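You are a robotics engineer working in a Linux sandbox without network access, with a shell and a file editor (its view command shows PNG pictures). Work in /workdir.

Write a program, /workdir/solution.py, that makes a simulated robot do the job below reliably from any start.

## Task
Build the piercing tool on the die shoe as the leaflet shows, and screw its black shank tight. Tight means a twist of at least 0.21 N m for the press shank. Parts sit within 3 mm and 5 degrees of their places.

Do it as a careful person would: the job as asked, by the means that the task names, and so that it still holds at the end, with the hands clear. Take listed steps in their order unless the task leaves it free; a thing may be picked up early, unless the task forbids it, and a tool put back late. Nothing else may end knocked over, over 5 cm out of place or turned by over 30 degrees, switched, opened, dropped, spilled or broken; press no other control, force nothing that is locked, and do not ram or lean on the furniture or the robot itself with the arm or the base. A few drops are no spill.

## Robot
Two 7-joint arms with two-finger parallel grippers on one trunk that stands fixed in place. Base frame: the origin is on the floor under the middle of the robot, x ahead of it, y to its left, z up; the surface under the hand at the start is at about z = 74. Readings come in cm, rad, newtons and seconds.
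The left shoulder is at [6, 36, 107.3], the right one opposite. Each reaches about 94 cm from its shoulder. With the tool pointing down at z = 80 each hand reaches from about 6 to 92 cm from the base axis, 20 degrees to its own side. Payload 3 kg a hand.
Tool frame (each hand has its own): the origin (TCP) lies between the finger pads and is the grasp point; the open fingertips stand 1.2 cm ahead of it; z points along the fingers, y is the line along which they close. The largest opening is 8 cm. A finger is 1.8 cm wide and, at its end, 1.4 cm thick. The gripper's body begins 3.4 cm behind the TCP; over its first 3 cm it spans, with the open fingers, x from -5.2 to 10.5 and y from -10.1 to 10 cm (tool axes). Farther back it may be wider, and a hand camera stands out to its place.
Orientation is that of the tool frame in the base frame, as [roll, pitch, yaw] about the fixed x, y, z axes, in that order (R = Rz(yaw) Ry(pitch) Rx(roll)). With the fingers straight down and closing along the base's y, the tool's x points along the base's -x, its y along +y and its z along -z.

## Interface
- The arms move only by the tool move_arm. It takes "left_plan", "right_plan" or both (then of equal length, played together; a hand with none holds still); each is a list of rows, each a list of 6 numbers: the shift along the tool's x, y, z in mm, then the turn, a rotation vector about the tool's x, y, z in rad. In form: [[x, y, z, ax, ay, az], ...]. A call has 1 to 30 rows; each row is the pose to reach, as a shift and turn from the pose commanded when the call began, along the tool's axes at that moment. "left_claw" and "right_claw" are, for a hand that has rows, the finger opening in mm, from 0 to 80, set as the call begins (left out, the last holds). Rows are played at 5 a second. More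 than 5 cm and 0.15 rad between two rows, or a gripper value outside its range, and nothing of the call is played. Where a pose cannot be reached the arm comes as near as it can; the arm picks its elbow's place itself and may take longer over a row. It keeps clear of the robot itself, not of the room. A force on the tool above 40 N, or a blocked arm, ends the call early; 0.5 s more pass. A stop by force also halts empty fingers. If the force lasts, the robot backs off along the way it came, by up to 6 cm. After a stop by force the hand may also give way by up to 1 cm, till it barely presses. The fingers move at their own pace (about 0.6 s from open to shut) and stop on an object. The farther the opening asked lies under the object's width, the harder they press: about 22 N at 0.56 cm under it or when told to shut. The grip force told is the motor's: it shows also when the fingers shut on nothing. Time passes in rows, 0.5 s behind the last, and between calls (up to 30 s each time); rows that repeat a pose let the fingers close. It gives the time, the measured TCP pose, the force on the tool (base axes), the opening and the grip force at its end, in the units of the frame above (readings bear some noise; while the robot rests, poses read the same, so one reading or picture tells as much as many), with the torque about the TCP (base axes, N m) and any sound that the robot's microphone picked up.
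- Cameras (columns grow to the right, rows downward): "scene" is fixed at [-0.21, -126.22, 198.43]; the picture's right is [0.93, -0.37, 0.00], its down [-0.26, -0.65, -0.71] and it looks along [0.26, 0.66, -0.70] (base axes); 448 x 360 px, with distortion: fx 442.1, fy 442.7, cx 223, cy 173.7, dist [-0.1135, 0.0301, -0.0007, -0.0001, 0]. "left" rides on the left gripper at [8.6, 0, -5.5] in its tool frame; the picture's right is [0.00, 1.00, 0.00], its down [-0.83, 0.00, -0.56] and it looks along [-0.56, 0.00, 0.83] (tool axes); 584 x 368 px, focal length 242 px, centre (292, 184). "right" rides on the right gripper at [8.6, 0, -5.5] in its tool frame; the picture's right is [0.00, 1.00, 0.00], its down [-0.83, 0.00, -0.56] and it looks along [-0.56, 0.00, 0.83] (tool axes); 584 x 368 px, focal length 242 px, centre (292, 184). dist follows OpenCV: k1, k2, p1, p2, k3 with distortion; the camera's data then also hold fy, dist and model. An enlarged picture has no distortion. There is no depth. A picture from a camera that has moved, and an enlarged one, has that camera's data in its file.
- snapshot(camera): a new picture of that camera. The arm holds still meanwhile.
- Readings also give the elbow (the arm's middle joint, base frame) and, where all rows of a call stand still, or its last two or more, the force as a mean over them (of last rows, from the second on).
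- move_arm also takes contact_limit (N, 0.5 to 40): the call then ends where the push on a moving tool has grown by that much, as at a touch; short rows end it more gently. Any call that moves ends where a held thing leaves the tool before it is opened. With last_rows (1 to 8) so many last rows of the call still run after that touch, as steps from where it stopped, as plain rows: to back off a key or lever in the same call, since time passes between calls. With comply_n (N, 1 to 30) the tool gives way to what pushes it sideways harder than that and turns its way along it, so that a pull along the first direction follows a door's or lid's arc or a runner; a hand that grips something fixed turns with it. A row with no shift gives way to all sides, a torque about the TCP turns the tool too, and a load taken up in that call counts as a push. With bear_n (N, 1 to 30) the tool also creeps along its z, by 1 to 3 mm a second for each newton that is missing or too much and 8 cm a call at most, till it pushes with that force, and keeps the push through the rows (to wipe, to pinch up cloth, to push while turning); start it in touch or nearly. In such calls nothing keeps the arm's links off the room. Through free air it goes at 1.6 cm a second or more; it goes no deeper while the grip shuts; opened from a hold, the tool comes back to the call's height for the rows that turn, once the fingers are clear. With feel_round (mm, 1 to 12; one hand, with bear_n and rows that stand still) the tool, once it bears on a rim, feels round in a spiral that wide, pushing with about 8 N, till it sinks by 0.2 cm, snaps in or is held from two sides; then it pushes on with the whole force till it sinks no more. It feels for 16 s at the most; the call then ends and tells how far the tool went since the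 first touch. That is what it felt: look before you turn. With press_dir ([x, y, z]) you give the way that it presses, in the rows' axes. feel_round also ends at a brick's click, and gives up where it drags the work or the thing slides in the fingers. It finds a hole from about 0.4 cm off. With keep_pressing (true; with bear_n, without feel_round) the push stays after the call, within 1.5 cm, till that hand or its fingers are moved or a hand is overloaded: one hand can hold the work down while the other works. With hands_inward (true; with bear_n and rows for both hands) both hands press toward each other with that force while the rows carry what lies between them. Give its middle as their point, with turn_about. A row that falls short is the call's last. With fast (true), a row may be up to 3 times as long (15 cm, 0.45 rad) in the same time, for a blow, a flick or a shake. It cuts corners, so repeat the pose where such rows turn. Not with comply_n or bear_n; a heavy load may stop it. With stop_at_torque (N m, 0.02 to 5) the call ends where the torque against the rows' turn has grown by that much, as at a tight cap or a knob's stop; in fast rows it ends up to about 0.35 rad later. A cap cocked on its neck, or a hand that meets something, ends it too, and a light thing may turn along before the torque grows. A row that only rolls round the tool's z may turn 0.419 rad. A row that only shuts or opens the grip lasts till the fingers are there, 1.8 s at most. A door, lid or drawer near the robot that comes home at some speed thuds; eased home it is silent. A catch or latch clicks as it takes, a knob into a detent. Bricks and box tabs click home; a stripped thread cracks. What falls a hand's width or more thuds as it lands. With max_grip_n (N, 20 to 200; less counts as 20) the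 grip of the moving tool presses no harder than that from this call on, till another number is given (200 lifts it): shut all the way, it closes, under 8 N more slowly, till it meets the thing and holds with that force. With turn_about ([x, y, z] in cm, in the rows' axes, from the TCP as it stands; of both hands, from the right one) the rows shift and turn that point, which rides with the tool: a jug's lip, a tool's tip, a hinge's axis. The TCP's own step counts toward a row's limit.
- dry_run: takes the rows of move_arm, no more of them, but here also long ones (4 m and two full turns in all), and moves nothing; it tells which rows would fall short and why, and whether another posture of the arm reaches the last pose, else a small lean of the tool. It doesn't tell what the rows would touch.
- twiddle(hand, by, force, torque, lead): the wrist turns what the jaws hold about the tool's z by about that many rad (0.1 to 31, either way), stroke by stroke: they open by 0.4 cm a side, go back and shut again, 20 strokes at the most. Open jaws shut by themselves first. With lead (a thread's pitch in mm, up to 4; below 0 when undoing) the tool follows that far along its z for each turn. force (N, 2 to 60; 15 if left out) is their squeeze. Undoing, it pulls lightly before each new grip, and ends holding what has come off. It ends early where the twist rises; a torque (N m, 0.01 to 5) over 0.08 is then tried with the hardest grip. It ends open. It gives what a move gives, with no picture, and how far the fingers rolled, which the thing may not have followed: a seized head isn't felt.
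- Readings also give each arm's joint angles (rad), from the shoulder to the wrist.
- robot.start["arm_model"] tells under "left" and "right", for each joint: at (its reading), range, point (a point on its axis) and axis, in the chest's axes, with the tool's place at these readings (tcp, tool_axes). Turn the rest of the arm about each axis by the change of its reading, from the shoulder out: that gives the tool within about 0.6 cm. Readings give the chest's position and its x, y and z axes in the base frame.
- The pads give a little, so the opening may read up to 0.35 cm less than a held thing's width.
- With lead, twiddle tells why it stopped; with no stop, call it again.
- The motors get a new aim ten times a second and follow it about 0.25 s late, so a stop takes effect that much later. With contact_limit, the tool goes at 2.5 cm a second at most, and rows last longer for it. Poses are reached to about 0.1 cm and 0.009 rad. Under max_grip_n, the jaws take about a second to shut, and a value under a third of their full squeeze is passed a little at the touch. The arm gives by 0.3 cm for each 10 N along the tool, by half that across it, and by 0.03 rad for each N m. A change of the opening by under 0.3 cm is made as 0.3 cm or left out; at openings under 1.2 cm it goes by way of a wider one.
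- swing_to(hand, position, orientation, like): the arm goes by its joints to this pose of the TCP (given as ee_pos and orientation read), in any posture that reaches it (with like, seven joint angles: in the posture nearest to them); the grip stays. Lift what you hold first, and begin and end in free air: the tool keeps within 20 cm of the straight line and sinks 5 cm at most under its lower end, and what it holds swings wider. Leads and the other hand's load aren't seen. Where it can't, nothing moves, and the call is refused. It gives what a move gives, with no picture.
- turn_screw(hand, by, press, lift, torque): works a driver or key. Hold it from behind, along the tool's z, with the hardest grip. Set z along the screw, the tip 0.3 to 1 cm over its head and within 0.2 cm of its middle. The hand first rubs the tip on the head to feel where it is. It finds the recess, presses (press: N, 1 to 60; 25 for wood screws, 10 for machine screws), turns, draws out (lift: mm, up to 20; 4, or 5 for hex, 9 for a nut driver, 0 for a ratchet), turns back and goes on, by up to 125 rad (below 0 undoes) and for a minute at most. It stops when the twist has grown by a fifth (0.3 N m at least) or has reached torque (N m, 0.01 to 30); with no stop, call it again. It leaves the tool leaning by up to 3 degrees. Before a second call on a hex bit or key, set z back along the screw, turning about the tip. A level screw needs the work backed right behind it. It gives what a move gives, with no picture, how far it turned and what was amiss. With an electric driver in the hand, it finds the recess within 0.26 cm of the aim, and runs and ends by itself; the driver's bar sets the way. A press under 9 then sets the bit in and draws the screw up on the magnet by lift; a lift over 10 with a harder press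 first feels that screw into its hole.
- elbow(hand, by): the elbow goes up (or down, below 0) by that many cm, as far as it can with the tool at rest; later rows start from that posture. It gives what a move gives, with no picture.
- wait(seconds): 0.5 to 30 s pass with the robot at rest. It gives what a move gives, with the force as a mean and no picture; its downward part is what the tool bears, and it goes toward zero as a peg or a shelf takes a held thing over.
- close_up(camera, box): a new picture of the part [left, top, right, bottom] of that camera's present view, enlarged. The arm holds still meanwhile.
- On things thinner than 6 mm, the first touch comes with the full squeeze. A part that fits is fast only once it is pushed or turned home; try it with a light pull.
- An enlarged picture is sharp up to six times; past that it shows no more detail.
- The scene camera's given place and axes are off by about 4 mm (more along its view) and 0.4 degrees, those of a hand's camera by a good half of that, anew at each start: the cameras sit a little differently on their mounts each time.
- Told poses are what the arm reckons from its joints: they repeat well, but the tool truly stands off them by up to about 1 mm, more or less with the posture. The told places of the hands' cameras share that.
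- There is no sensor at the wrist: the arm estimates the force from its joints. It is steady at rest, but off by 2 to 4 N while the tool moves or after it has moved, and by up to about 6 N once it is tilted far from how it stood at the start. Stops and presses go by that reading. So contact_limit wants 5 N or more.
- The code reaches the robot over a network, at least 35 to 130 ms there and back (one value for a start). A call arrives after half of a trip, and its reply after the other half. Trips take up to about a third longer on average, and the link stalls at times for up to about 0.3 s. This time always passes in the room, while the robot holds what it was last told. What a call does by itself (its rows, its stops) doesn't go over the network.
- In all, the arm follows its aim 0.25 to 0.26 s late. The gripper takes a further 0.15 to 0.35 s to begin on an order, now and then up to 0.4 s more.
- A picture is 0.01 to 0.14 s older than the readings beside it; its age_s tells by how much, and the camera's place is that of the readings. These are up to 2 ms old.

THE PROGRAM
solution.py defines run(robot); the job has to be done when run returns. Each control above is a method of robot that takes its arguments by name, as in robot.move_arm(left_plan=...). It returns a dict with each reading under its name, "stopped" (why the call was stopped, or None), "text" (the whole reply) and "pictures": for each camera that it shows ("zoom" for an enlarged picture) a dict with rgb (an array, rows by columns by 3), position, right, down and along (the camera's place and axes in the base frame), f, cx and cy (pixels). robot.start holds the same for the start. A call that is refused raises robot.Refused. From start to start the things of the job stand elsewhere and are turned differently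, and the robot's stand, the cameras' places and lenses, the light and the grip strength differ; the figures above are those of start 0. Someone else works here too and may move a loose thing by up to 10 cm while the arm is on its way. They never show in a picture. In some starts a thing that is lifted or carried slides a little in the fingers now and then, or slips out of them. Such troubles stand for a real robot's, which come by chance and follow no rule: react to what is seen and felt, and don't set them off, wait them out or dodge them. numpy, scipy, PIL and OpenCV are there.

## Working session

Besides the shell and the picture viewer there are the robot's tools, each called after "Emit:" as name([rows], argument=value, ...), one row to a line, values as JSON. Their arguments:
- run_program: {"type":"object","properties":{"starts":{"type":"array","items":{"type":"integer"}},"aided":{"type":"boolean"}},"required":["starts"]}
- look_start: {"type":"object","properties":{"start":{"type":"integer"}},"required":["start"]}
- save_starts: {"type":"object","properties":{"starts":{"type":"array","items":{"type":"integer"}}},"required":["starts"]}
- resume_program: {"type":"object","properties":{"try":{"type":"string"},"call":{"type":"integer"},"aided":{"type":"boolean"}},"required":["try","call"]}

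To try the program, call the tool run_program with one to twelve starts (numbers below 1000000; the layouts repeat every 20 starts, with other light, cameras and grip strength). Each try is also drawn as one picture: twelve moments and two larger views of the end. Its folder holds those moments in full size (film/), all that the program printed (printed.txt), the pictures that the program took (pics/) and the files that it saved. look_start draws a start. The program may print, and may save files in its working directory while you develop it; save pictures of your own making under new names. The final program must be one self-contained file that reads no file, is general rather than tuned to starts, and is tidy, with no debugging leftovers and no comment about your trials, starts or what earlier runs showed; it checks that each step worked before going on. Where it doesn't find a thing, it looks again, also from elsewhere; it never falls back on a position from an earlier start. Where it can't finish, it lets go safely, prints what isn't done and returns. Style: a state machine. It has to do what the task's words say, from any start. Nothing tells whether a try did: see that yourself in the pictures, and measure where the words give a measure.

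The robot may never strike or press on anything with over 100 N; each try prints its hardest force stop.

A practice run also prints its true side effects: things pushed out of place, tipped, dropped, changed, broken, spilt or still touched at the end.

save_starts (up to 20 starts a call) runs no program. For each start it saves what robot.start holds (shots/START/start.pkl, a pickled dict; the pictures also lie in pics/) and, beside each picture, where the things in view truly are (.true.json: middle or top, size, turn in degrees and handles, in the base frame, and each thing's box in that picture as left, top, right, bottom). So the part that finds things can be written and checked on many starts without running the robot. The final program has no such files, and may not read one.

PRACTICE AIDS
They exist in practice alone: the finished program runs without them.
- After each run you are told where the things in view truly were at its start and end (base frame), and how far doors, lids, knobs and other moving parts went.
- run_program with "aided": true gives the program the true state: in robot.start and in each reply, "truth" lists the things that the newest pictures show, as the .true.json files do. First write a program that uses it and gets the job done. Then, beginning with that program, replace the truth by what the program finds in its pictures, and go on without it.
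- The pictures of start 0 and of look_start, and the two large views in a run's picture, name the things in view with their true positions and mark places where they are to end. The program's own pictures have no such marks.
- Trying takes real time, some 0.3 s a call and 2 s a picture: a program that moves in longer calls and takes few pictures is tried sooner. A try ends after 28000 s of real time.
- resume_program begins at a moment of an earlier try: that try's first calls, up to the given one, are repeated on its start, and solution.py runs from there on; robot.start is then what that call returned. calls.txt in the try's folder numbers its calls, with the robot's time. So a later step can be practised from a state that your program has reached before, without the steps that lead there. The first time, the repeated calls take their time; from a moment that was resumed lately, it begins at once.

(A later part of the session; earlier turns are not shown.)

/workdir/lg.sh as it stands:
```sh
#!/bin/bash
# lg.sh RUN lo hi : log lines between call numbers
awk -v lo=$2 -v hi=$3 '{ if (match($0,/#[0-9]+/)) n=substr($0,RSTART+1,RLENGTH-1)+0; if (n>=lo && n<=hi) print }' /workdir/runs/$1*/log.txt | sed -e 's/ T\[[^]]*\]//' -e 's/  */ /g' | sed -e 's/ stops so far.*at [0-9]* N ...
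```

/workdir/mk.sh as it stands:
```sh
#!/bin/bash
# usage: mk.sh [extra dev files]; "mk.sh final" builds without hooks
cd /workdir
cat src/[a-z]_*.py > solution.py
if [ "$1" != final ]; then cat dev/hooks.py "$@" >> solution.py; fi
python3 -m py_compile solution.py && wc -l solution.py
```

```bash
cd /workdir && ./lg.sh 049_start122 378 425 230 | cut -c1-230
```

```text
 #379 571s l p[ 54.65 10.01 105.58] a[ 0. 29.7 -0.06] F[-0.4 0.2 1.9] o7.95 g0.0 el137
 IDENT [52.3 1. 87.7] piercing punch [53.5 1. 76.3] axis [-0.8 -0.01 0.6 ]
STATE inspect #380 real 800 cpu 114
STATE next_step #380 real 800 cpu 114
STATE approach piercing punch move #381 real 811 cpu 114
 #382 593s l {'left_claw': 22.0} p[ 54.65 10.01 105.59] a[ 0. 29.7 -0.06] F[-0.4 -0.2 1.8] o2.21 g0.1 el137
 #383 595s l p[54.8 0.97 89.03] a[ 0.01 64.8 -0.04] F[-2.1 1.5 2.4] o2.21 g0.1 el124
 SEE measure piercing punch sc 0.77 n [175] at [55.99 1.02 74.38] d [ 0. -0.03 0. ] r [-0.04 1.13 -0.8 ]
STATE take piercing punch move #384 real 814 cpu 114
 #385 596s l p[54.87 1.02 80.31] a[ 0.01 65.8 -0.36] F[-0.9 0.9 3.6] o2.21 g0.1 el120
 SEE measure piercing punch sc 0.76 n [167] at [55.99 1.01 74.37] d [ 0. -0. -0.] r [0.02 0.21 0.05]
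 #387 597s l p[54.9 0.98 78.78] a[ 0.01 66.1 0.46] F[-0.6 0.6 2.7] o2.21 g0.0 el119
 #388 599s l {'contact_limit': 12} p[54.89 1.01 75.79] a[ 0.01 66.1 0.46] F[-1.3 0.8 3.9] o2.21 g0.1 el117
 #389 600s l {'left_claw': 0.0, 'max_grip_n': 200} p[54.89 1.02 75.77] a[ 0.02 66.2 0.56] F[-1.4 1.2 3.5] o0.87 g36.2 el117
 #390 602s l p[54.82 1.02 79.35] a[ 0.02 66.2 0.56] F[0.1 0.4 1.6] o0.87 g35.7 el119
STATE put_down piercing punch move #390 real 821 cpu 114
 #392 607s l p[44.3 25.06 76.53] a[0.39 7.8 0.04] F[0.1 0.6 0.3] o0.87 g36.2 el134
 #393 609s l {'contact_limit': 8} p[44.29 25.09 75.3 ] a[0.39 8. 0.06] F[1. 0.5 0.2] o0.87 g35.9 el133 stopped in row 6 (left hand): the force on the tool passed its limit at 40 N (the readings are from after the stop); the comman
 #394 610s l {'left_claw': 17.0} p[44.3 25.08 75.29] a[0.39 8. 0.06] F[1. 0.9 0.7] o1.68 g0.0 el133
 #395 611s l {'left_claw': 27.0} p[44.3 25.08 75.29] a[0.39 8. 0.06] F[1. 0.7 0.5] o2.66 g0.0 el133
 #396 613s l p[44.48 25.14 91.52] a[0.39 8. 0.06] F[-0.6 1. 0.1] o2.66 g0.1 el140
STATE next_step piercing punch move #396 real 834 cpu 116
 #397 616s l p[ 38. 62.06 109.25] a[ 0. -0.4 -0.16] F[ 0.3 0.3 -0.4] o2.66 g0.0 el139
STATE approach piercing punch stand #398 real 836 cpu 116
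 #399 618s r {'right_claw': 30.0} p[ 38.03 -62. 109.31] a[ 0. 0.3 -0.06] F[ 1.4 -1.9 1.3] o3.02 g0.0 el139
 #400 624s r p[39.8 4.02 84.35] a[0.31 0.2 0.06] F[ 0.1 -1.2 0.1] o3.02 g0.1 el135
 #401 627s r p[40.36 23.37 88.96] a[0.4 0.2 0.06] F[ 0.8 -2.6 1.6] o3.02 g0.0 el128
 SEE measure piercing punch sc 0.79 n [176] at [46.12 25.5 74.43] d [ 0.31 -0.14 -0.01] r [-0.02 0.06 2.66]
STATE take piercing punch stand #402 real 844 cpu 117
 #403 629s r p[40.74 23.11 80.26] a[ 0.42 -55.8 -0.16] F[ 0.7 -1.7 0.9] o3.02 g0.1 el125
 SEE measure piercing punch sc 0.84 n [164] at [46.13 25.5 74.42] d [ 0.01 -0.01 -0.01] r [-0.01 0.02 -0.15]
 #405 630s r p[40.79 23.13 78.7 ] a[ 0.42 -55.8 -0.16] F[ 0.7 -2.5 0.2] o3.02 g0.2 el124
 #406 632s r {'contact_limit': 12} p[40.79 23.1 75.7 ] a[ 0.42 -55.8 -0.16] F[ 0.6 -1.7 0.9] o3.02 g0.0 el122
 #407 633s r {'right_claw': 0.0, 'max_grip_n': 200} p[40.79 23.1 75.71] a[ 0.42 -55.7 -0.16] F[ 0.7 -1.7 1. ] o1.68 g36.0 el122
 #408 635s r p[40.78 23.02 79.15] a[ 0.42 -55.7 -0.16] F[-0.4 -1.8 -1.2] o1.68 g36.6 el124
STATE put_down piercing punch stand #408 real 850 cpu 117
 #410 642s r p[40.81 14.1 88.15] a[ 0.34 -27.6 0.36] F[-0.1 -0.4 1.1] o0.0 g27.0 el134 stopped in row 6 (right hand): the held thing left the tool; the commanded pose is now the measured one
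SETBACK the piercing punch slipped out
STATE recover piercing punch stand #410 real 864 cpu 123
 #411 643s r {'right_claw': 30.0} p[40.81 14.11 88.16] a[ 0.34 -27.6 0.16] F[-0.3 -0.6 1.1] o3.0 g0.1 el134
 #412 648s r p[ 38.03 -62. 109.27] a[-0. 0. 0.36] F[ 0.6 -1.7 1.9] o3.0 g0.1 el136
 #413 650s swing_to r {'hand': 'right', 'position': [38.01, -62.0, 109.31], 'orientation': [3.141592653589793, 0.0, 3.141592653589793], 'like': [-0.131, -0.49, -0.494, 2.447, -0.248, 1.147, -0.469]} p[ 38.06 -61.98 109.3 ] a[0. 0.
 #414 650s l p[ 38.05 61.97 109.29] a[ 0. -0.6 -0.04] F[1.1 0.7 1.3] o2.66 g0.0 el139
 #415 652s l {'left_claw': 80.0} p[ 38.06 61.97 109.29] a[ 0. -0.6 -0.04] F[1.1 0.7 1.5] o7.98 g0.0 el139
 #416 656s l p[ 42.91 5.07 105.58] a[ 0. 34.9 0.04] F[-0.4 1. 1.1] o7.98 g0.1 el139
 #418 657s l p[ 51.36 14.14 105.11] a[-0. 41.9 -0.04] F[1. 2.5 1.3] o7.98 g0.1 el138
 #420 659s l p[ 43.27 23.12 105.85] a[-0. 29.9 -0.26] F[-0.6 -1.2 1.4] o7.98 g0.0 el140
STATE find_parts #421 real 876 cpu 123
 STOCK gone new doubts punchL[40.2,17.8,74.7] punch[58.4,24.9,80.6] punch[58.3,28.9,80.6] punch[30.9,-11.6,77.2]
STATE inspect #421 real 883 cpu 129
 #422 666s l p[ 43.31 23.12 105.84] a[-0. 29.9 -0.26] F[-0.5 -0.9 1.6] o7.98 g0.2 el140
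 #423 666s l {'left_claw': 80.0} p[ 43.31 23.12 105.84] a[-0. 29.9 -0.26] F[-0.4 -0.7 1.5] o7.98 g0.1 el140
 #424 668s l p[38.43 8.84 99.89] a[-0. 35.1 0.16] F[-0.2 0.4 2.2] o7.98 g0.0 el140
```

```bash
cd /workdir && cat res.sh dev/jam.py; grep -n "^STATE \(line_up\|screw\|set_on\)" runs/049_start126/log.txt | cut -c1-80
```

```text
#!/bin/bash
# usage: res.sh TRY CALL [dev files]: builds solution.py that resumes from that state snapshot
cd /workdir; t=$1; c=$2; shift; shift
./mk.sh "$@"
python3 - "$t" "$c" <<'PY' >> solution.py
import pickle,base64,sys,glob
d=glob.glob(f'runs/{sys.argv[1]}*')[0]
s=pickle.load(open(d+'/snaps.pkl','rb')); c=int(sys.argv[2])
print(f"RESUME = ({c}, {base64.b64encode(s[c])!r})")
PY

# practice only: treats the first tightening as a jam
_screw, _jam = Job.screw, [1]
def screw(self):
    if _jam:
        _jam.pop(); self.straddle(); self.twiddle(1, TWIST); self.let_go(); self.height_over_seat()
        return self.unscrew
    return _screw(self)
screw.__name__ = 'screw'; Job.screw = screw
72:STATE line_up die button seat #98 real 327 cpu 64
110:STATE line_up die button seat #130 real 390 cpu 65
150:STATE line_up guide pillar seat #164 real 478 cpu 67
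174:STATE line_up guide pillar seat #183 real 503 cpu 68
200:STATE line_up bronze collar seat #204 real 536 cpu 70
224:STATE line_up bronze collar seat #223 real 572 cpu 72
248:STATE line_up yellow stripper plate seat #244 real 614 cpu 74
273:STATE line_up red spring seat #265 real 667 cpu 76
297:STATE line_up red spring seat #284 real 704 cpu 78
323:STATE line_up punch plate seat #307 real 747 cpu 80
348:STATE line_up piercing punch seat #328 real 784 cpu 82
372:STATE line_up piercing punch seat #347 real 815 cpu 84
397:STATE line_up blue top plate seat #369 real 856 cpu 86
460:STATE line_up press shank seat #424 real 977 cpu 99
464:STATE set_on press shank seat #427 real 980 cpu 99
466:STATE screw press shank seat #428 real 994 cpu 99
```

```bash
cd /workdir && cat > dev/quit.py <<'EOF'

# practice only: too many setbacks at once
def STOP(job, state):
    if state.__name__ == 'line_up': job.setbacks = ['made up'] * 13
    return False
EOF
./res.sh 049_start126 98 dev/quit.py
```

```text
2019 solution.py
```

Emit:
resume_program(try="049_start126", call=98)

```text
start 126: the program ran to its end; ended at 201 s after 4 calls; force stops 0; side effects: none; picture: runs/050_start126/film.png
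truly, at the start (base frame, cm): guide pillar middle [60.7, 31.0, 80.8], turned -78.0 degrees; die button middle [64.4, 8.4, 75.2], turned -51.0 degrees; bronze pillar collar middle [68.4, -13.5, 74.8], turned -115.0 degrees; red rubber spring middle [48.0, 28.0, 75.5], turned -19.0 degrees; piercing punch middle [71.1, 15.1, 77.1], turned 55.0 degrees; guide pillar middle [61.7, 26.3, 80.8], turned -78.0 degrees; die button middle [38.8, 14.3, 75.2], turned 150.0 degrees; bronze pillar collar middle [38.3, 29.1, 74.8], turned 81.0 degrees; red rubber spring middle [46.3, 33.9, 75.5], turned 37.0 degrees; piercing punch middle [42.8, 28.5, 77.1], turned -138.0 degrees; yellow stripper plate middle [37.5, -31.8, 74.5], turned -98.0 degrees; punch plate middle [45.0, -32.3, 76.6], turned -92.0 degrees; blue top plate middle [58.8, -38.4, 74.6], turned -170.0 degrees; press shank middle [69.2, 8.5, 75.4], turned -85.0 degrees; die shoe middle [52.0, -5.0, 75.4], turned -90.0 degrees; leaflet middle [83.7, -10.0, 87.3], turned -91.0 degrees
truly, at the end (base frame, cm): guide pillar middle [60.7, 31.0, 80.8], turned -78.0 degrees; die button middle [64.4, 8.4, 75.2], turned -51.0 degrees; bronze pillar collar middle [68.4, -13.5, 74.8], turned -115.0 degrees; red rubber spring middle [48.0, 28.0, 75.5], turned -19.0 degrees; piercing punch middle [71.1, 15.1, 77.1], turned 55.0 degrees; guide pillar middle [61.7, 26.3, 80.8], turned -78.0 degrees; bronze pillar collar middle [38.3, 29.1, 74.8], turned 81.0 degrees; red rubber spring middle [46.3, 33.9, 75.5], turned 37.0 degrees; piercing punch middle [42.8, 28.5, 77.1], turned -138.0 degrees; yellow stripper plate middle [37.5, -31.8, 74.5], turned -98.0 degrees; punch plate middle [45.0, -32.3, 76.6], turned -92.0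 degrees; blue top plate middle [58.8, -38.4, 74.6], turned -170.0 degrees; press shank middle [69.2, 8.5, 75.4], turned -85.0 degrees
Not done: die button, die button, guide pillar, guide pillar, bronze collar, bronze collar, yellow stripper plate, red spring, red spring, punch plate, piercing punch, piercing punch, blue top plate, press shank - made up
```

```bash
cd /workdir && cut -c1-200 runs/050_start126/log.txt; ./res.sh 049_start126 428 dev/jam.py
```

```text
STATE line_up die button seat #98 real 0 cpu 1
STATE give_up die button seat #98 real 0 cpu 1
    #99 193s  l {'contact_limit': 8} p[52.17 -2.19 79.17] a[-0.   -0.2  -0.36] F[-1.9  1.   1.9] T[-0.03 -0.11  0.17] o2.27 g28.1 el129 stopped in row 8 (left hand): contact
    #100 195s  l {'left_claw': 30.999999999999996} p[52.09 -2.09 79.18] a[-0.    0.4   0.36] F[-1.3  1.   1.2] T[-0.06 -0.1   0.16] o3.07 g0.0 el129
    #101 197s  l  p[52.05 -2.15 91.49] a[-0.    0.4   0.36] F[-0.6 -0.8  2.2] T[ 0.03 -0.02 -0.03] o3.07 g0.1 el134
STATE finish die button seat #101 real 6 cpu 1
    #102 201s  l  p[ 37.66  61.94 109.46] a[-0.    0.4  -0.36] F[-1.   0.9  1.1] T[-0.18 -0.13 -0.1 ] o3.07 g0.1 el138
2023 solution.py
```

Emit:
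resume_program(try="049_start126", call=428)

```text
start 126: the program ran to its end; ended at 1138 s after 52 calls; force stops 0; side effects: none; picture: runs/051_start126/film.png
truly, at the start (base frame, cm): guide pillar middle [60.7, 31.0, 80.8], turned -78.0 degrees; die button middle [64.4, 8.4, 75.2], turned -51.0 degrees; bronze pillar collar middle [68.4, -13.5, 74.8], turned -115.0 degrees; red rubber spring middle [48.0, 28.0, 75.5], turned -19.0 degrees; piercing punch middle [71.1, 15.1, 77.1], turned 55.0 degrees; guide pillar middle [61.7, 26.3, 80.8], turned -78.0 degrees; die button middle [38.8, 14.3, 75.2], turned 150.0 degrees; bronze pillar collar middle [38.3, 29.1, 74.8], turned 81.0 degrees; red rubber spring middle [46.3, 33.9, 75.5], turned 37.0 degrees; piercing punch middle [42.8, 28.5, 77.1], turned -138.0 degrees; yellow stripper plate middle [37.5, -31.8, 74.5], turned -98.0 degrees; punch plate middle [45.0, -32.3, 76.6], turned -92.0 degrees; blue top plate middle [58.8, -38.4, 74.6], turned -170.0 degrees; press shank middle [69.2, 8.5, 75.4], turned -85.0 degrees; die shoe middle [52.0, -5.0, 75.4], turned -90.0 degrees; leaflet middle [83.7, -10.0, 87.3], turned -91.0 degrees
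truly, at the end (base frame, cm): die button middle [52.0, -7.7, 76.8], turned -90.0 degrees; red rubber spring middle [52.2, 2.0, 80.9], turned 16.0 degrees; guide pillar middle [51.9, -12.0, 80.8], turned -32.0 degrees; die button middle [52.0, -2.2, 76.8], turned -135.0 degrees; bronze pillar collar middle [52.0, -12.0, 77.6], turned -83.0 degrees; red rubber spring middle [51.9, -12.1, 80.9], turned 10.0 degrees; yellow stripper plate middle [52.0, -5.0, 78.9], turned -91.0 degrees; punch plate middle [52.0, -5.0, 85.0], turned -92.0 degrees; blue top plate middle [52.1, -5.0, 85.5], turned -92.0 degrees; press shank middle [52.0, -5.0, 88.1], turned -29.0 degrees
```

```bash
cd /workdir && grep "^STATE\|SETBACK\|twiddle" runs/051_start126/log.txt | sed 's/T\[[^]]*\]//; s/F\[[^]]*\]//' | cut -c1-260; ./mk.sh final && awk 'length > 120' solution.py | wc -l; grep -n "open(\|pickle\|log(\|imwrite\|import \|print(" solution.py; tail -5 solution.py
```

```text
STATE screw press shank seat #428 real 0 cpu 1
    #431 794s twiddle r {'hand': 'right', 'by': 31, 'force': 22, 'torque': 0.3, 'lead': 1.5} p[51.94 -5.1  89.36] a[-1.75  1.4  -0.36]   o3.87 g0.0 el135 fingers rolled: 17.453 strokes: 7
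STATE unscrew press shank seat #434 real 213 cpu 1
    #438 869s twiddle r {'hand': 'right', 'by': -31, 'force': 22, 'torque': 0.6, 'lead': -1.5} p[52.01 -5.14 90.02] a[-2.61 -0.2   0.36]   o3.87 g0.1 el135 fingers rolled: -17.977 strokes: 6
    #439 887s twiddle r {'hand': 'right', 'by': -31, 'force': 22, 'torque': 0.6, 'lead': -1.5} p[52.01 -5.09 90.52] a[-1.74 -0.3   0.36]   o2.43 g22.0 el134 fingers rolled: -4.014 strokes: 2 stopped: it has come off its thread and is still held
SETBACK the press shank jammed on its thread
STATE recover press shank seat #440 real 505 cpu 2
STATE put_down press shank seat #441 real 506 cpu 2
STATE next_step press shank seat #453 real 543 cpu 11
STATE approach press shank seat #454 real 544 cpu 11
STATE take press shank seat #457 real 547 cpu 11
STATE carry press shank seat #463 real 551 cpu 12
STATE line_up press shank seat #465 real 556 cpu 12
STATE set_on press shank seat #468 real 559 cpu 12
STATE screw press shank seat #469 real 569 cpu 12
    #472 996s twiddle r {'hand': 'right', 'by': 31, 'force': 22, 'torque': 0.3, 'lead': 1.5} p[51.93 -5.02 89.57] a[-1.06 -0.9   0.16]   o3.87 g0.0 el135 fingers rolled: 16.755 strokes: 6
    #473 1051s twiddle r {'hand': 'right', 'by': 31, 'force': 22, 'torque': 0.3, 'lead': 1.5} p[51.93 -5.08 89.49] a[ 0.55  1.2  -0.16]   o3.84 g0.1 el135 fingers rolled: 8.43 strokes: 6 stopped: the twist at the wrist rose to the torque asked for
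    #474 1126s twiddle r {'hand': 'right', 'by': 31, 'force': 22, 'torque': 0.3, 'lead': 1.5} p[52.   -5.17 89.6 ] a[-1.51  0.   -0.16]   o3.84 g0.1 el132 fingers rolled: 13.806 strokes: 8 stopped: the twist at the wrist rose to the torque asked for
STATE check press shank seat #477 real 1235 cpu 13
STATE next_step press shank seat #478 real 1236 cpu 13
STATE finish press shank seat #478 real 1236 cpu 13
1873 solution.py
0
7:import re
8:from dataclasses import dataclass
9:from functools import cached_property, lru_cache
10:from itertools import islice, product
12:import cv2
13:import numpy as np
14:from scipy.ndimage import maximum_filter
15:from scipy.optimize import least_squares
16:from scipy.spatial import KDTree
17:from scipy.spatial.transform import Rotation
359:    image = cv2.GaussianBlur(np.log(rgb.astype(np.float32) + 25), (0, 0), blur)
1862:        print("Not done:", ", ".join(kind.name for kind, _ in self.steps), "-", self.setbacks[-1])
        self.park(self.hand)


def run(robot):
    Job(robot).run()
```

```bash
cd /workdir && for f in runs/04[789]_*/log.txt runs/051*/log.txt; do echo -n "$(echo $f | cut -c6-17): "; grep twiddle $f | sed -E 's/.*p\[ *[-0-9.]+ +[-0-9.]+ +([0-9.]+) *\].*rolled: ([-0-9.]+) strokes: ([0-9]+)(.*)/z\1 r\2 s\3 \4/; s/stopped: the twist at the wrist rose to the torque asked for/T/' | cut -c1-110 | tr '\n' '|'; echo; done; grep -il "crack" runs/0[45]*/log.txt; grep -h -o -i "sound[^|]*" runs/04[789]_*/log.txt | cut -c1-60 | sort | uniq -c; grep -c islice solution.py
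```

```text
047_start100: z89.51 r16.93 s6 |z89.36 r8.762 s5  T|z89.4 r0.017 s2  T|
047_start101: z89.59 r17.279 s7 |z89.47 r8.116 s5  T|z89.47 r0.017 s2  T|
047_start102: z90.02 r20.42 s7 |z89.94 r5.184 s4  T|z89.96 r0.367 s2  T|
047_start103: z89.58 r16.755 s6 |z89.37 r8.587 s5  T|z89.37 r0.017 s2  T|
047_start104: z89.83 r17.453 s7 |z89.68 r7.871 s5  T|z89.68 r0.035 s2  T|
047_start105: z89.56 r17.453 s7 |z89.33 r8.116 s5  T|z89.33 r0.035 s2  T|
047_start106: z89.6 r16.93 s6 |z89.44 r8.57 s5  T|z89.43 r0.017 s2  T|
047_start107: z89.51 r20.246 s7 |z89.4 r4.992 s5  T|z89.41 r0.035 s2  T|
047_start108: z89.54 r20.246 s7 |z89.45 r4.992 s4  T|z89.45 r0.017 s2  T|
047_start109: z89.49 r20.071 s7 |z89.38 r4.992 s4  T|z89.51 r8.36 s7  T|
048_start110: z89.56 r16.755 s6 |z89.48 r8.692 s5  T|z89.47 r0.017 s2  T|
048_start111: z89.6 r16.755 s6 |z89.43 r8.744 s5  T|z89.45 r0.0 s0 |z89.45 r0.017 s2  T|
048_start112: z89.54 r16.755 s6 |z89.36 r8.884 s5  T|z89.4 r0.017 s2  T|
048_start113: z89.74 r17.104 s6 |z89.49 r8.116 s5  T|z89.49 r0.035 s2  T|
048_start114: z89.61 r17.453 s7 |z89.41 r7.679 s6  T|z89.43 r0.017 s2  T|
048_start115: z89.47 r19.897 s7 |z89.4 r5.498 s3 |z89.41 r0.035 s2  T|z89.43 r0.681 s2  T|
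048_start116: z89.51 r20.595 s7 |z89.44 r4.8 s4  T|z89.44 r0.017 s2  T|
048_start117: z89.57 r20.42 s7 |z89.48 r4.992 s4  T|z89.48 r0.017 s2  T|
048_start118: z89.69 r16.755 s6 |z89.46 r8.412 s6  T|z89.45 r0.192 s2  T|
048_start119: z89.52 r17.279 s7 |z89.38 r8.133 s5  T|z89.48 r7.854 s8  T|
049_start120: z89.4 r16.93 s6 |z89.22 r8.587 s5  T|z89.25 r0.017 s2  T|
049_start121: z89.59 r17.279 s7 |z89.48 r6.283 s3 |z89.45 r2.182 s3  T|z89.44 r0.017 s2  T|
049_start122: z89.62 r17.279 s6 |z89.62 r0.0 s0  stopped: the grip shut on nothing|z89.45 r8.133 s6  T|z89.44 r0.017 s2  T|
049_start123: z89.74 r16.755 s6 |z89.45 r8.657 s5  T|z89.46 r0.384 s2  T|
049_start124: z89.8 r16.755 s6 |z89.5 r8.412 s6  T|z89.5 r0.017 s2  T|
049_start125: z89.43 r20.246 s7 |z89.35 r5.184 s4  T|z89.37 r0.017 s2  T|
049_start126: z89.37 r17.453 s7 |z89.17 r7.679 s6  T|z89.21 r0.017 s2  T|
049_start127: z89.33 r19.722 s7 |z89.29 r5.515 s4  T|z89.32 r0.035 s2  T|
049_start128: z89.49 r20.071 s7 |z89.38 r5.166 s4  T|z89.42 r0.035 s2  T|
049_start129: z89.69 r20.071 s7 |z89.67 r5.62 s4  T|z89.65 r0.017 s2  T|
051_start126: z89.36 r17.453 s7 |z90.02 r-17.977 s6 |z90.52 r-4.014 s2  stopped: it has come off its thread and is still held|z89.57 r16.755 s6 |z89.49 r8.43 s6  T|z89.6 r13.806 s8  T|
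1
```

```bash
cd /workdir && sed -n 1,20p src/a_geometry.py && cat mk.sh && grep -n "islice" -r src
```

```text
"""Builds the piercing tool on the die shoe, in the leaflet's order, and screws its shank tight.

Parts are found and measured with the hand cameras, by fitting their edges to the pictures.
Lengths are in cm and angles in rad. A pose is a 4 x 4 matrix in the base frame unless named
otherwise; a part's own frame has its origin in the middle of its underside, z up, x lengthwise.
"""
import re
from dataclasses import dataclass
from functools import cached_property, lru_cache
from itertools import islice, product

import cv2
import numpy as np
from scipy.ndimage import maximum_filter
from scipy.optimize import least_squares
from scipy.spatial import KDTree
from scipy.spatial.transform import Rotation

# ------------------------------------------------------------------------------------ geometry

#!/bin/bash
# usage: mk.sh [extra dev files]; "mk.sh final" builds without hooks
cd /workdir
cat src/[a-z]_*.py > solution.py
if [ "$1" != final ]; then cat dev/hooks.py "$@" >> solution.py; fi
python3 -m py_compile solution.py && wc -l solution.py
src/a_geometry.py:10:from itertools import islice, product
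```

```bash
cd /workdir && sed -i 's/from itertools import islice, product/from itertools import product/' src/a_geometry.py && ./mk.sh final && (python3 -m pyflakes solution.py || true) && sed -n 1,520p solution.py
```

```text
1873 solution.py
"""Builds the piercing tool on the die shoe, in the leaflet's order, and screws its shank tight.

Parts are found and measured with the hand cameras, by fitting their edges to the pictures.
Lengths are in cm and angles in rad. A pose is a 4 x 4 matrix in the base frame unless named
otherwise; a part's own frame has its origin in the middle of its underside, z up, x lengthwise.
"""
import re
from dataclasses import dataclass
from functools import cached_property, lru_cache
from itertools import product

import cv2
import numpy as np
from scipy.ndimage import maximum_filter
from scipy.optimize import least_squares
from scipy.spatial import KDTree
from scipy.spatial.transform import Rotation

# ------------------------------------------------------------------------------------ geometry

X, Y, Z = np.eye(3)
FINGERS_DOWN = np.diag([-1.0, 1.0, -1.0])
inverse = np.linalg.inv
norm = np.linalg.norm


def make_pose(position=(0, 0, 0), rotation=np.eye(3)):
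    pose = np.eye(4)
    pose[:3, :3], pose[:3, 3] = rotation, position
    return pose


def turn(yaw=0.0, pitch=0.0, roll=0.0):
    return Rotation.from_euler("ZYX", [yaw, pitch, roll]).as_matrix()


def spin(yaw):
    return make_pose(rotation=turn(yaw))


def nudge(step):
    """The pose of a shift step[:3] and a rotation vector step[3:]."""
    return make_pose(step[:3], Rotation.from_rotvec(step[3:6]).as_matrix())


def as_step(pose):
    return np.r_[pose[:3, 3], Rotation.from_matrix(pose[:3, :3]).as_rotvec()]


def shifted(pose, shift):
    return make_pose(pose[:3, 3] + shift, pose[:3, :3])


def raised_to(pose, height):
    return shifted(pose, (height - pose[2, 3]) * Z)


def apply(pose, points):
    return points @ pose[:3, :3].T + pose[:3, 3]


def wrap(angle):
    return (angle + np.pi) % (2 * np.pi) - np.pi


def heading(vector):
    return np.arctan2(vector[1], vector[0])


def tool_pose(position, yaw=0.0, pitch=0.0, roll=0.0):
    """Fingers down; a pitch above 0 leans the hand so that its camera rises."""
    return make_pose(position, turn(yaw, pitch, roll) @ FINGERS_DOWN)


def tool_angles(pose):
    return Rotation.from_matrix(pose[:3, :3] @ FINGERS_DOWN).as_euler("ZYX")


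def lattice(*axes):
    return np.stack(np.meshgrid(*axes, indexing="ij"), -1).reshape(-1, len(axes))


def box_distance(points, low, high):
    gap = np.maximum(np.asarray(low) - points, points - np.asarray(high))
    return norm(np.maximum(gap, 0), axis=-1) + np.minimum(gap.max(-1), 0)


def box_skin(low, high, spacing):
    points = lattice(*[np.linspace(a, b, int(np.ceil((b - a) / spacing)) + 1) for a, b in zip(low, high)])
    return points[box_distance(points, low, high) > -1e-6]


# -------------------------------------------------------------------------------------- shapes


class Shape:
    """A slab (length, width, height) and turned bodies, less turned holes.

    Bodies and holes are (x, profile): their place along the part and a rising list of (z, radius).
    """

    CORNER = 0.6

    def __init__(self, slab=None, bodies=(), holes=(), face_only=False):
        self.slab = slab
        self.bodies = [(x, np.array(profile)) for x, profile in bodies]
        self.holes = [(x, np.array(profile)) for x, profile in holes]
        self.barrels = [(x, r0, z0, z1) for x, profile in self.bodies
                        for (z0, r0), (z1, r1) in zip(profile, profile[1:]) if r0 == r1]
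        edges = [self.circle(x, z, radius) for x, profile in self.bodies + self.holes for z, radius in profile]
        if slab:
            for along, across, half, other in ((X, Y, slab[0] / 2, slab[1] / 2), (Y, X, slab[1] / 2, slab[0] / 2)):
                for side in (-other * across, other * across):
                    for z in (0, slab[2])[face_only:]:
                        reach = (half - self.CORNER) * along
                        edges.append(self.line(side + z * Z - reach, side + z * Z + reach, int(4 * half) + 6))
        self.creases = np.concatenate(edges, axis=1)
        self.height = self.creases[0, :, 2].max()
        self.extent = norm(self.creases[0] - self.height / 2 * Z, axis=1).max() + 0.5
        self.surface = np.concatenate([self.creases[0, ::2]] + [self.circle(x, z, radius)[0, ::4] for x, radius, z0, z1
                                                                in self.barrels for z in np.arange(z0, z1, 1.0)])
        corners = self.creases[0].min(0), self.creases[0].max(0)
        points = lattice(*[np.linspace(low, high, 13)[1::2] for low, high in zip(*corners)])
        self.filling = points if face_only else points[self.contains(points, 0.08)]

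    @staticmethod
    def circle(x, z, radius):
        angle = np.linspace(0, 2 * np.pi, int(16 + 26 * radius), endpoint=False)
        out = np.outer(np.cos(angle), X) + np.outer(np.sin(angle), Y)
        return np.stack([x * X + z * Z + radius * out, np.cross(Z, out)])

    @staticmethod
    def line(start, end, count):
        return np.stack([np.linspace(start, end, count), np.tile((end - start) / norm(end - start), (count, 1))])

    def edges(self, eye):
        """Points and directions of the creases, and of the outlines as seen from the eye."""
        edges = [self.creases]
        for x, radius, z0, z1 in self.barrels:
            sight = eye[:2] - (x, 0)
            for side in (-1, 1):
                angle = heading(sight) + side * np.arccos(radius / max(radius, norm(sight)))
                foot = np.array([x + radius * np.cos(angle), radius * np.sin(angle), 0])
                edges.append(self.line(foot + (z0 + 0.1) * Z, foot + (z1 - 0.1) * Z, int(6 + 4 * (z1 - z0))))
        return np.concatenate(edges, axis=1)

    def contains(self, points, skin=0.012):
        x, y, z = np.moveaxis(points, -1, 0)
        inside = np.zeros(x.shape, bool)
        if self.slab:
            length, width, height = self.slab
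            inside |= (abs(x) < length / 2 - skin) & (abs(y) < width / 2 - skin) & (z > skin) & (z < height - skin)
        for turned, grow in ((self.bodies, -skin), (self.holes, skin)):
            for x0, profile in turned:
                within = np.hypot(x - x0, y) < np.interp(z, *profile.T) + grow
                within &= (z > profile[0, 0] - grow) & (z < profile[-1, 0] + grow)
                inside = inside | within if grow < 0 else inside & ~within
        return inside

    def distance(self, points):
        """How far points are from the shape, its holes taken as filled."""
        gaps = []
        if self.slab:
            length, width, height = self.slab
            gaps.append(box_distance(points, (-length / 2, -width / 2, 0), (length / 2, width / 2, height)))
        for x, radius, z0, z1 in self.barrels:
            flat = np.stack([np.hypot(points[..., 0] - x, points[..., 1]), points[..., 2]], -1)
            gaps.append(box_distance(flat, (-radius, z0 - 0.15), (radius, z1 + 0.15)))
        return np.min(gaps, axis=0)


def rod(radius, height, chamfer):
    return [(0, radius - chamfer), (chamfer, radius), (height - chamfer, radius), (height, radius - chamfer)]


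def bore(radius, height, chamfer=0.15):
    return [(0, radius + chamfer), (chamfer, radius), (height - chamfer, radius), (height, radius + chamfer)]


def ring(radius, height, chamfer, bore_radius, bore_chamfer):
    return Shape(bodies=[(0, rod(radius, height, chamfer))], holes=[(0, bore(bore_radius, height, bore_chamfer))])


def plate(width, height, inner, inner_radius, bodies=()):
    holes = [(x, bore(0.826, height)) for x in PILLAR_X] + [(x, bore(inner_radius, height)) for x in inner]
    return Shape((17.6, width, height), bodies, holes)


@dataclass(frozen=True, eq=False)
class Kind:
    """A sort of thing. Heights are those of its underside, over the underside of the shoe."""

    name: str
    shape: Shape
    width: float = 0.0          # between the fingers
    grip: float = 0.0           # height of the TCP over the part's underside
    seats: tuple = ()           # places along the shoe
    seat: float = 0.0           # height when it is home
    entry: float = 0.0          # height at which it first meets its hole or pillar
    scoop: float = 0.0          # how far from its underside it is taken when it lies on its side
    slant: float = 0.0          # how far its top end dips when it lies on its side
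    reversible: bool = True     # either end may be the top
    shade: tuple = (1.0, 1.0)   # how much a fit counts where the picture is bright, and where it is dark

    @property
    def round(self):
        return self.shape.slab is None

    @property
    def size(self):
        return max(1.0, norm(self.shape.creases[0, :, :2], axis=1).max(), self.shape.height / 2)

    @property
    def reversal(self):
        """Its pose in its own frame when it is turned end for end."""
        return make_pose(self.shape.height * Z, turn(0, np.pi))

    @property
    def postures(self):
        """The (tilt, roll) in which it rests on a level top: upright, and on its side if it is round."""
        return [(0.0, 0.0), (np.pi / 2 + self.slant, 0.0)][:1 + self.round]

    @property
    def leanings(self):
        """Those in which it may come to rest against something."""
        if not self.round:
            return [(tilt, 0.0) for tilt in np.arange(0.09, 0.85, 0.1)] + [(0.0, roll) for roll in (0.25, 0.5, 0.75)]
        step = min(0.3, 1.6 / self.shape.height)
        return [(tilt, 0.0) for tilt in np.arange(step, 1.5 if self.reversible else 3.2, step)]

    def resting(self, place, yaw=0.0, posture=(0.0, 0.0)):
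        """Its pose when it rests, with its middle over this point of a surface."""
        if self is LEAFLET:     # leaning back from its foot at that point
            return make_pose(place, turn(yaw - np.pi / 2, 0, np.pi / 3)) @ make_pose((0, 15.3, -8.0))
        rotation = turn(yaw, *posture)
        middle = rotation[:, 2] * self.shape.height / 2
        lowest = (self.shape.creases[0] @ rotation[2]).min()
        return make_pose(np.subtract(place, (middle[0], middle[1], lowest)), rotation)


BLACK, BRIGHT = (0.65, 1.4), (1.0, 0.35)
PILLAR_X, PUNCH_X, BLOCK_X = (-7.0, 7.0), (-2.8, 2.8), (-7.2, -2.4, 2.4, 7.2)
SHOE = Kind("die shoe", Shape((21.0, 10.0, 2.8), holes=(
    [(x, [(0.6, 0.812), (2.65, 0.812), (2.8, 0.965)]) for x in PILLAR_X]
    + [(x, [(0.3, 0.59), (1.599, 0.59), (1.6, 1.218), (2.65, 1.218), (2.8, 1.37)]) for x in PUNCH_X])))
BLOCK = Kind("pillar block", Shape((19.0, 6.4, 3.4)))
LEAFLET = Kind("leaflet", Shape((42.0, 30.6, 8.0), face_only=True), reversible=False)
BUTTON = Kind("die button", ring(1.2, 2.4, 0.13, 0.52, 0.05), 2.4, 2.65, PUNCH_X, 1.6, 2.8, 1.7, shade=BLACK)
PILLAR = Kind("guide pillar", Shape(bodies=[(0, rod(0.8, 12.4, 0.2))]), 1.6, 11.2, PILLAR_X, 0.6, 2.8, 8.0)
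COLLAR = Kind("bronze collar", ring(1.3, 1.6, 0.06, 0.82, 0.1), 2.6, 1.45, PILLAR_X, 2.8, 13.0, 1.2)
STRIPPER = Kind("yellow stripper plate", plate(4.0, 1.0, PUNCH_X, 0.568), 4.0, 1.35, (0,), 4.4, 13.0)
SPRING = Kind("red spring", ring(1.6, 3.0, 0.15, 0.845, 0.12), 3.2, 2.4, PILLAR_X, 5.4, 13.0, 2.1)
HOLDER = Kind("punch plate", plate(4.4, 1.4, PUNCH_X, 0.513, [(0, [(1.4, 0.5), (5.05, 0.5), (5.2, 0.35)])]),
              4.4, 1.95, (0,), 8.4, 13.0, reversible=False)
PUNCH = Kind("piercing punch",
             Shape(bodies=[(0, [(0, 0.45), (0.05, 0.5), (5.249, 0.5), (5.25, 0.9), (6.22, 0.9), (6.3, 0.82)])]),
             1.8, 6.3, PUNCH_X, 4.55, 9.8, 5.9, slant=-0.077, reversible=False, shade=BRIGHT)
TOP = Kind("blue top plate", plate(4.4, 1.2, (0,), 0.547), 4.4, 1.4, (0,), 10.85, 13.6)
SHANK = Kind("press shank", Shape(bodies=[(0, [(0, 1.4), (1.7, 1.4), (1.701, 1.245), (3.85, 1.245), (4.0, 1.1)])],
                                  holes=[(0, [(0, 0.65), (0.15, 0.5), (2.5, 0.5)])]),
             2.5, 3.3, (0,), 12.05, 13.6, 3.2, slant=0.072, reversible=False, shade=BLACK)
LEAFLET_ORDER = (BUTTON, PILLAR, COLLAR, STRIPPER, SPRING, HOLDER, PUNCH, TOP, SHANK)
STEPS = [(kind, x) for kind in LEAFLET_ORDER for x in kind.seats]


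@dataclass(eq=False)
class Thing:
    kind: Kind
    pose: np.ndarray
    built_in: bool = False

    @property
    def middle(self):
        return apply(self.pose, self.kind.shape.height / 2 * Z)

    @property
    def outline(self):
        return apply(self.pose, self.kind.shape.creases[0])

    @property
    def lying(self):
        return self.pose[2, 2] < 0.7

    @property
    def askew(self):
        return 0.12 < abs(self.pose[2, 2]) < 0.99

    @property
    def foot(self):
        """A point just below it."""
        return np.r_[self.middle[:2], self.outline[:, 2].min() - 0.3]

    @property
    def loose(self):
        return bool(self.kind.seats) and not self.built_in

    @property
    def filling(self):
        return apply(self.pose, self.kind.shape.filling)

    def settle(self, floor):
        """Gives it the nearest posture of rest if it is all but in it, and keeps it above the floor."""
        kind, middle = self.kind, self.middle
        if kind.reversible and self.pose[2, 2] < 0:
            self.pose = self.pose @ kind.reversal
        for posture in kind.postures:
            pose = kind.resting((0, 0, 0), heading(self.pose[:3, 2 if self.lying else 0]), posture)
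            if norm((pose - self.pose)[:3, 2]) * kind.size < 0.25:
                self.pose = shifted(pose, middle - Thing(kind, pose).middle)
        self.pose = shifted(self.pose, max(0, floor - self.outline[:, 2].min()) * Z)

    def contains(self, points):
        return self.kind.shape.contains(apply(inverse(self.pose), points))

    def hides(self, points, eye):
        way = (eye - points) / norm(eye - points, axis=1, keepdims=True)
        steps = np.concatenate([np.geomspace(0.04, 1.5, 14), np.arange(2.0, 14.0, 0.5)])
        return self.contains(points[:, None] + way[:, None] * steps[:, None]).any(1)

    def distance(self, points):
        return self.kind.shape.distance(apply(inverse(self.pose), points))


# The gripper as boxes in the tool frame: body, side block, camera, its bracket; then the wrist.
GRIPPER_BOXES = (((-2.1, -10.1, -11.0), (2.1, 10.1, -3.4)), ((-5.2, -1.7, -8.3), (-2.1, 1.7, -4.5)),
                 ((8.6, -1.3, -8.4), (9.8, 1.3, -5.0)), ((7.4, -1.3, -8.0), (11.0, 1.3, -6.3)),
                 ((2.1, -0.6, -9.7), (7.4, 0.6, -7.4)))
WRIST_BOXES = (((-5.0, -5.0, -27.0), (5.0, 5.0, -11.3)), ((5.0, -7.0, -27.0), (15.0, 7.0, -14.5)))
GRIPPER_SKIN = np.concatenate([box_skin(*box, 0.9) for box in GRIPPER_BOXES]
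                              + [box_skin(*box, 2.5) for box in WRIST_BOXES])
FOREARM_SKIN = box_skin((-24.0, -13.0, -5.5), (5.0, 13.0, 5.5), 3.0)      # from the wrist joint, x along the arm
FINGERTIP = 1.2


def finger_boxes(opening):
    half = opening / 2
    boxes = []
    for inner, outer, wide, back, front in ((0, 1.4, 0.9, -0.7, FINGERTIP), (0.8, 2.0, 1.05, -1.7, -0.7),
                                            (1.1, 2.65, 1.05, -3.4, -1.7)):
        boxes.append(((-wide, half + inner, back), (wide, half + outer, front)))
        boxes.append(((-wide, -half - outer, back), (wide, -half - inner, front)))
    return boxes


@lru_cache
def gripper_skin(opening):
    return np.concatenate([GRIPPER_SKIN] + [box_skin(low, high, 0.7) for low, high in finger_boxes(opening)])


# -------------------------------------------------------------------------------------- vision

HINT, GONE, SEEN = 0.14, 0.25, 0.40     # scores of fits: worth a closer look; no longer there; where it was expected
CLEAR, SURE = 0.50, 0.66                # a new find, in close views and in wide ones
TABLE = 74.0                            # about the height of the table
RANGE = (14, -64), (100, 64)            # corners of the part of it that is searched


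def gradient(rgb, blur):
    image = cv2.GaussianBlur(np.log(rgb.astype(np.float32) + 25), (0, 0), blur)
    return [cv2.Sobel(image, -1, dx, 1 - dx, scale=blur / 8) for dx in (1, 0)]


def edge_field(slopes, faint):
    """The direction across the edge at each pixel, at twice its angle; length 1 where it is not faint."""
    gx, gy = slopes
    xx, yy, xy = (gx * gx).mean(2), (gy * gy).mean(2), (gx * gy).mean(2)
    return np.dstack([xx - yy, 2 * xy]) / (xx + yy + faint ** 2)[..., None]


class View:
    """A picture with the pose of its camera, and the pose and opening of the hand that took it."""

    def __init__(self, picture, camera, tool, opening):
        self.rgb, self.focal = picture["rgb"], picture["f"]
        self.centre = np.array([picture["cx"], picture["cy"]]) - 0.5
        self.camera, self.tool, self.opening = camera, tool, opening
        self.unexplained = np.ones(self.rgb.shape[:2], np.float32)
        self.fields = {}

    @property
    def eye(self):
        return self.camera[:3, 3]

    def project(self, points):
        local = (points - self.eye) @ self.camera[:3, :3]
        return self.centre + self.focal * local[..., :2] / np.maximum(local[..., 2:], 0.1)

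    def covers(self, pixels, border=3):
        return ((pixels >= border) & (pixels <= np.array(self.rgb.shape[1::-1]) - 1 - border)).all(-1)

    def scale(self, point):
        """Pixels to the cm at that point."""
        return self.focal / max((point - self.eye) @ self.camera[:3, 2], 1.0)

    @cached_property
    def slopes(self):
        return gradient(self.rgb, 1.0)

    def edge_field(self, blur):
        if blur not in self.fields:
            slopes = gradient(self.rgb, blur)
            grain = np.percentile(np.hypot(*[part[::4, ::4] for part in slopes]).mean(2), 20)
            self.fields[blur] = edge_field(slopes, float(np.clip(3 * grain, 0.005, 0.02)))
        return self.fields[blur]

    @cached_property
    def from_above(self):
        """The picture laid on the table in mm cells, rows along x: its corners; its edge field, darkness, validity."""
        height, width = self.rgb.shape[:2]
        pixels = lattice([0, width - 1], [0, height - 1]).astype(np.float32)
        rays = np.c_[(pixels - self.centre) / self.focal, np.ones(4)] @ self.camera[:3, :3].T
        points = self.eye[:2] + rays[:, :2] * (TABLE - self.eye[2]) / rays[:, 2:]
        low, high = np.clip([points.min(0), points.max(0)], *RANGE)
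        warp = cv2.getPerspectiveTransform(pixels, 10 * (points - low)[:, ::-1].astype(np.float32))
        size = (10 * (high - low) + 2).astype(int)[::-1].tolist()
        fineness = self.focal / (self.eye[2] - TABLE) / 10      # pixels to a cell
        image = cv2.GaussianBlur(self.rgb, (0, 0), max(0.1, 0.5 * (fineness - 1)))
        image = cv2.warpPerspective(image, warp, size, borderMode=cv2.BORDER_REPLICATE)
        valid = cv2.warpPerspective(np.ones((height, width), np.float32), warp, size)
        new = cv2.erode(self.unexplained, None, iterations=max(0, int(2 * fineness) - 2))
        new = cv2.warpPerspective(new, warp, size)
        darkness = np.clip(1.6 - 2.5 * image[..., 0] / np.float32(np.median(self.rgb[..., 0]) + 1), -1, 1)
        layers = np.dstack([edge_field(gradient(image, 1.4), 0.035) * new[..., None], darkness, np.ones_like(valid)])
        return np.array([low, high]), layers * valid[..., None]

    def dark(self, points):
        """For those of the points that lie in the picture: whether it is dark there."""
        pixels = self.project(points)
        columns, rows = pixels[self.covers(pixels)].round().astype(int).T
        return self.rgb[rows, columns, 0] < 0.5 * np.median(self.rgb[::4, ::4, 0])

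    def normals(self, points, directions):
        pixels = self.project(points)
        along = self.project(points + 0.01 * directions) - pixels
        along /= norm(along, axis=-1, keepdims=True) + 1e-9
        return pixels, np.stack([-along[..., 1], along[..., 0]], -1)

    def open_to_view(self, points, others=()):
        """Which of these points lie in the picture, behind neither the fingers nor other things."""
        in_tool = inverse(self.tool)
        eye = apply(in_tool, self.eye)
        way = apply(in_tool, points) - eye + 1e-9
        seen = self.covers(self.project(points))
        for low, high in finger_boxes(self.opening):
            ends = (np.array([low, high])[:, None] + np.array([-0.08, 0.08])[:, None, None] - eye) / way
            enter, leave = ends.min(0).max(1), ends.max(0).min(1)
            seen &= (enter > leave) | (enter > 1)
        for other in others:
            if seen.any() and other.distance(points[seen]).min() < 12:
                seen[seen] = ~other.hides(points[seen], self.eye)
        return seen

    def visible_edges(self, thing, others=()):
        """The edges of a thing that this view shows, in the thing's own frame."""
        edges = thing.kind.shape.edges(apply(inverse(thing.pose), self.eye))
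        return edges[:, self.open_to_view(apply(thing.pose, edges[0]), [thing, *others])]

    def explain(self, thing):
        """Takes the edges that show of a known thing as spoken for: they no longer count for any other."""
        edges = self.visible_edges(thing)
        if edges.size:
            shows = self.agreement(thing.pose, edges, np.zeros((1, 3)), 1.5)[0] > 0.2
            for pixel in self.project(apply(thing.pose, edges[0, shows])).round().astype(int).tolist():
                cv2.circle(self.unexplained, pixel, 3, 0, -1)

    def agreement(self, pose, edges, shifts, blur):
        """For each shift of the pose, how well the picture's edges run along each of these: -1 to 1."""
        points = apply(pose, edges[0])
        nx, ny = self.normals(points, edges[1] @ pose[:3, :3].T)[1].T
        pixels = self.project(points + shifts[:, None]).astype(np.float32)
        field = cv2.remap(self.edge_field(blur), pixels, None, cv2.INTER_LINEAR)
        unexplained = cv2.remap(self.unexplained, pixels, None, cv2.INTER_NEAREST)
        return unexplained * (field[..., 0] * (nx * nx - ny * ny) + field[..., 1] * (2 * nx * ny))

    def blur_for(self, point, detail):
        return max(1.0, round(1.2 * detail * self.scale(point)) / 2)

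    def match(self, pose, edges, reach):
        """The picture's edge next to each of these, within reach pixels: its place, normal and weight."""
        pixels, normals = self.normals(apply(pose, edges[0]), edges[1] @ pose[:3, :3].T)
        offsets = np.arange(-reach, reach + 0.1, 0.25)
        probes = (pixels[:, None] + offsets[:, None] * normals[:, None]).astype(np.float32)
        gx, gy = (cv2.remap(part, probes, None, cv2.INTER_CUBIC) for part in self.slopes)
        slope = norm(gx * normals[:, None, :1] + gy * normals[:, None, 1:], axis=2) / np.sqrt(3)
        inner = slope[:, 1:-1]
        merit = inner / (inner + 0.02) * np.exp(-(offsets[1:-1] / reach) ** 2)
        merit *= (inner > slope[:, :-2]) & (inner >= slope[:, 2:])
        best = merit.argmax(1)
        strength = inner[np.arange(len(best)), best]
        weight = (merit.max(1) > 0) * strength / np.hypot(strength, 0.025)
        return pixels + offsets[best + 1, None] * normals, normals, weight


def edge_errors(view, pose, edges, found):
    """Distances in pixels between projected edges and their matches; large ones count less."""
    pixels, normals, weight = found
    error = ((view.project(apply(pose, edges[0])) - pixels) * normals).sum(1)
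    return weight * error / (1 + (error / 0.8) ** 2) ** 0.3


class Sighting:
    """Fits the pose of one thing to some views of it."""

    MIN_EDGES = 25

    def __init__(self, thing, views, others=()):
        self.kind, self.pose = thing.kind, thing.pose
        self.views, self.others = views, others
        self.renew()

    def renew(self):
        shown = [(view, view.visible_edges(Thing(self.kind, self.pose), self.others)) for view in self.views]
        self.shown = [(view, edges) for view, edges in shown if edges.shape[1] >= self.MIN_EDGES]

    @property
    def well_shown(self):
        return sum(edges.shape[1] > 4 * self.MIN_EDGES for _, edges in self.shown) > 1

    def scores(self, pose, shifts, step):
        """The summed agreement of the edges for each shift; step is the finest detail that counts."""
python3.13: No module named pyflakes
```

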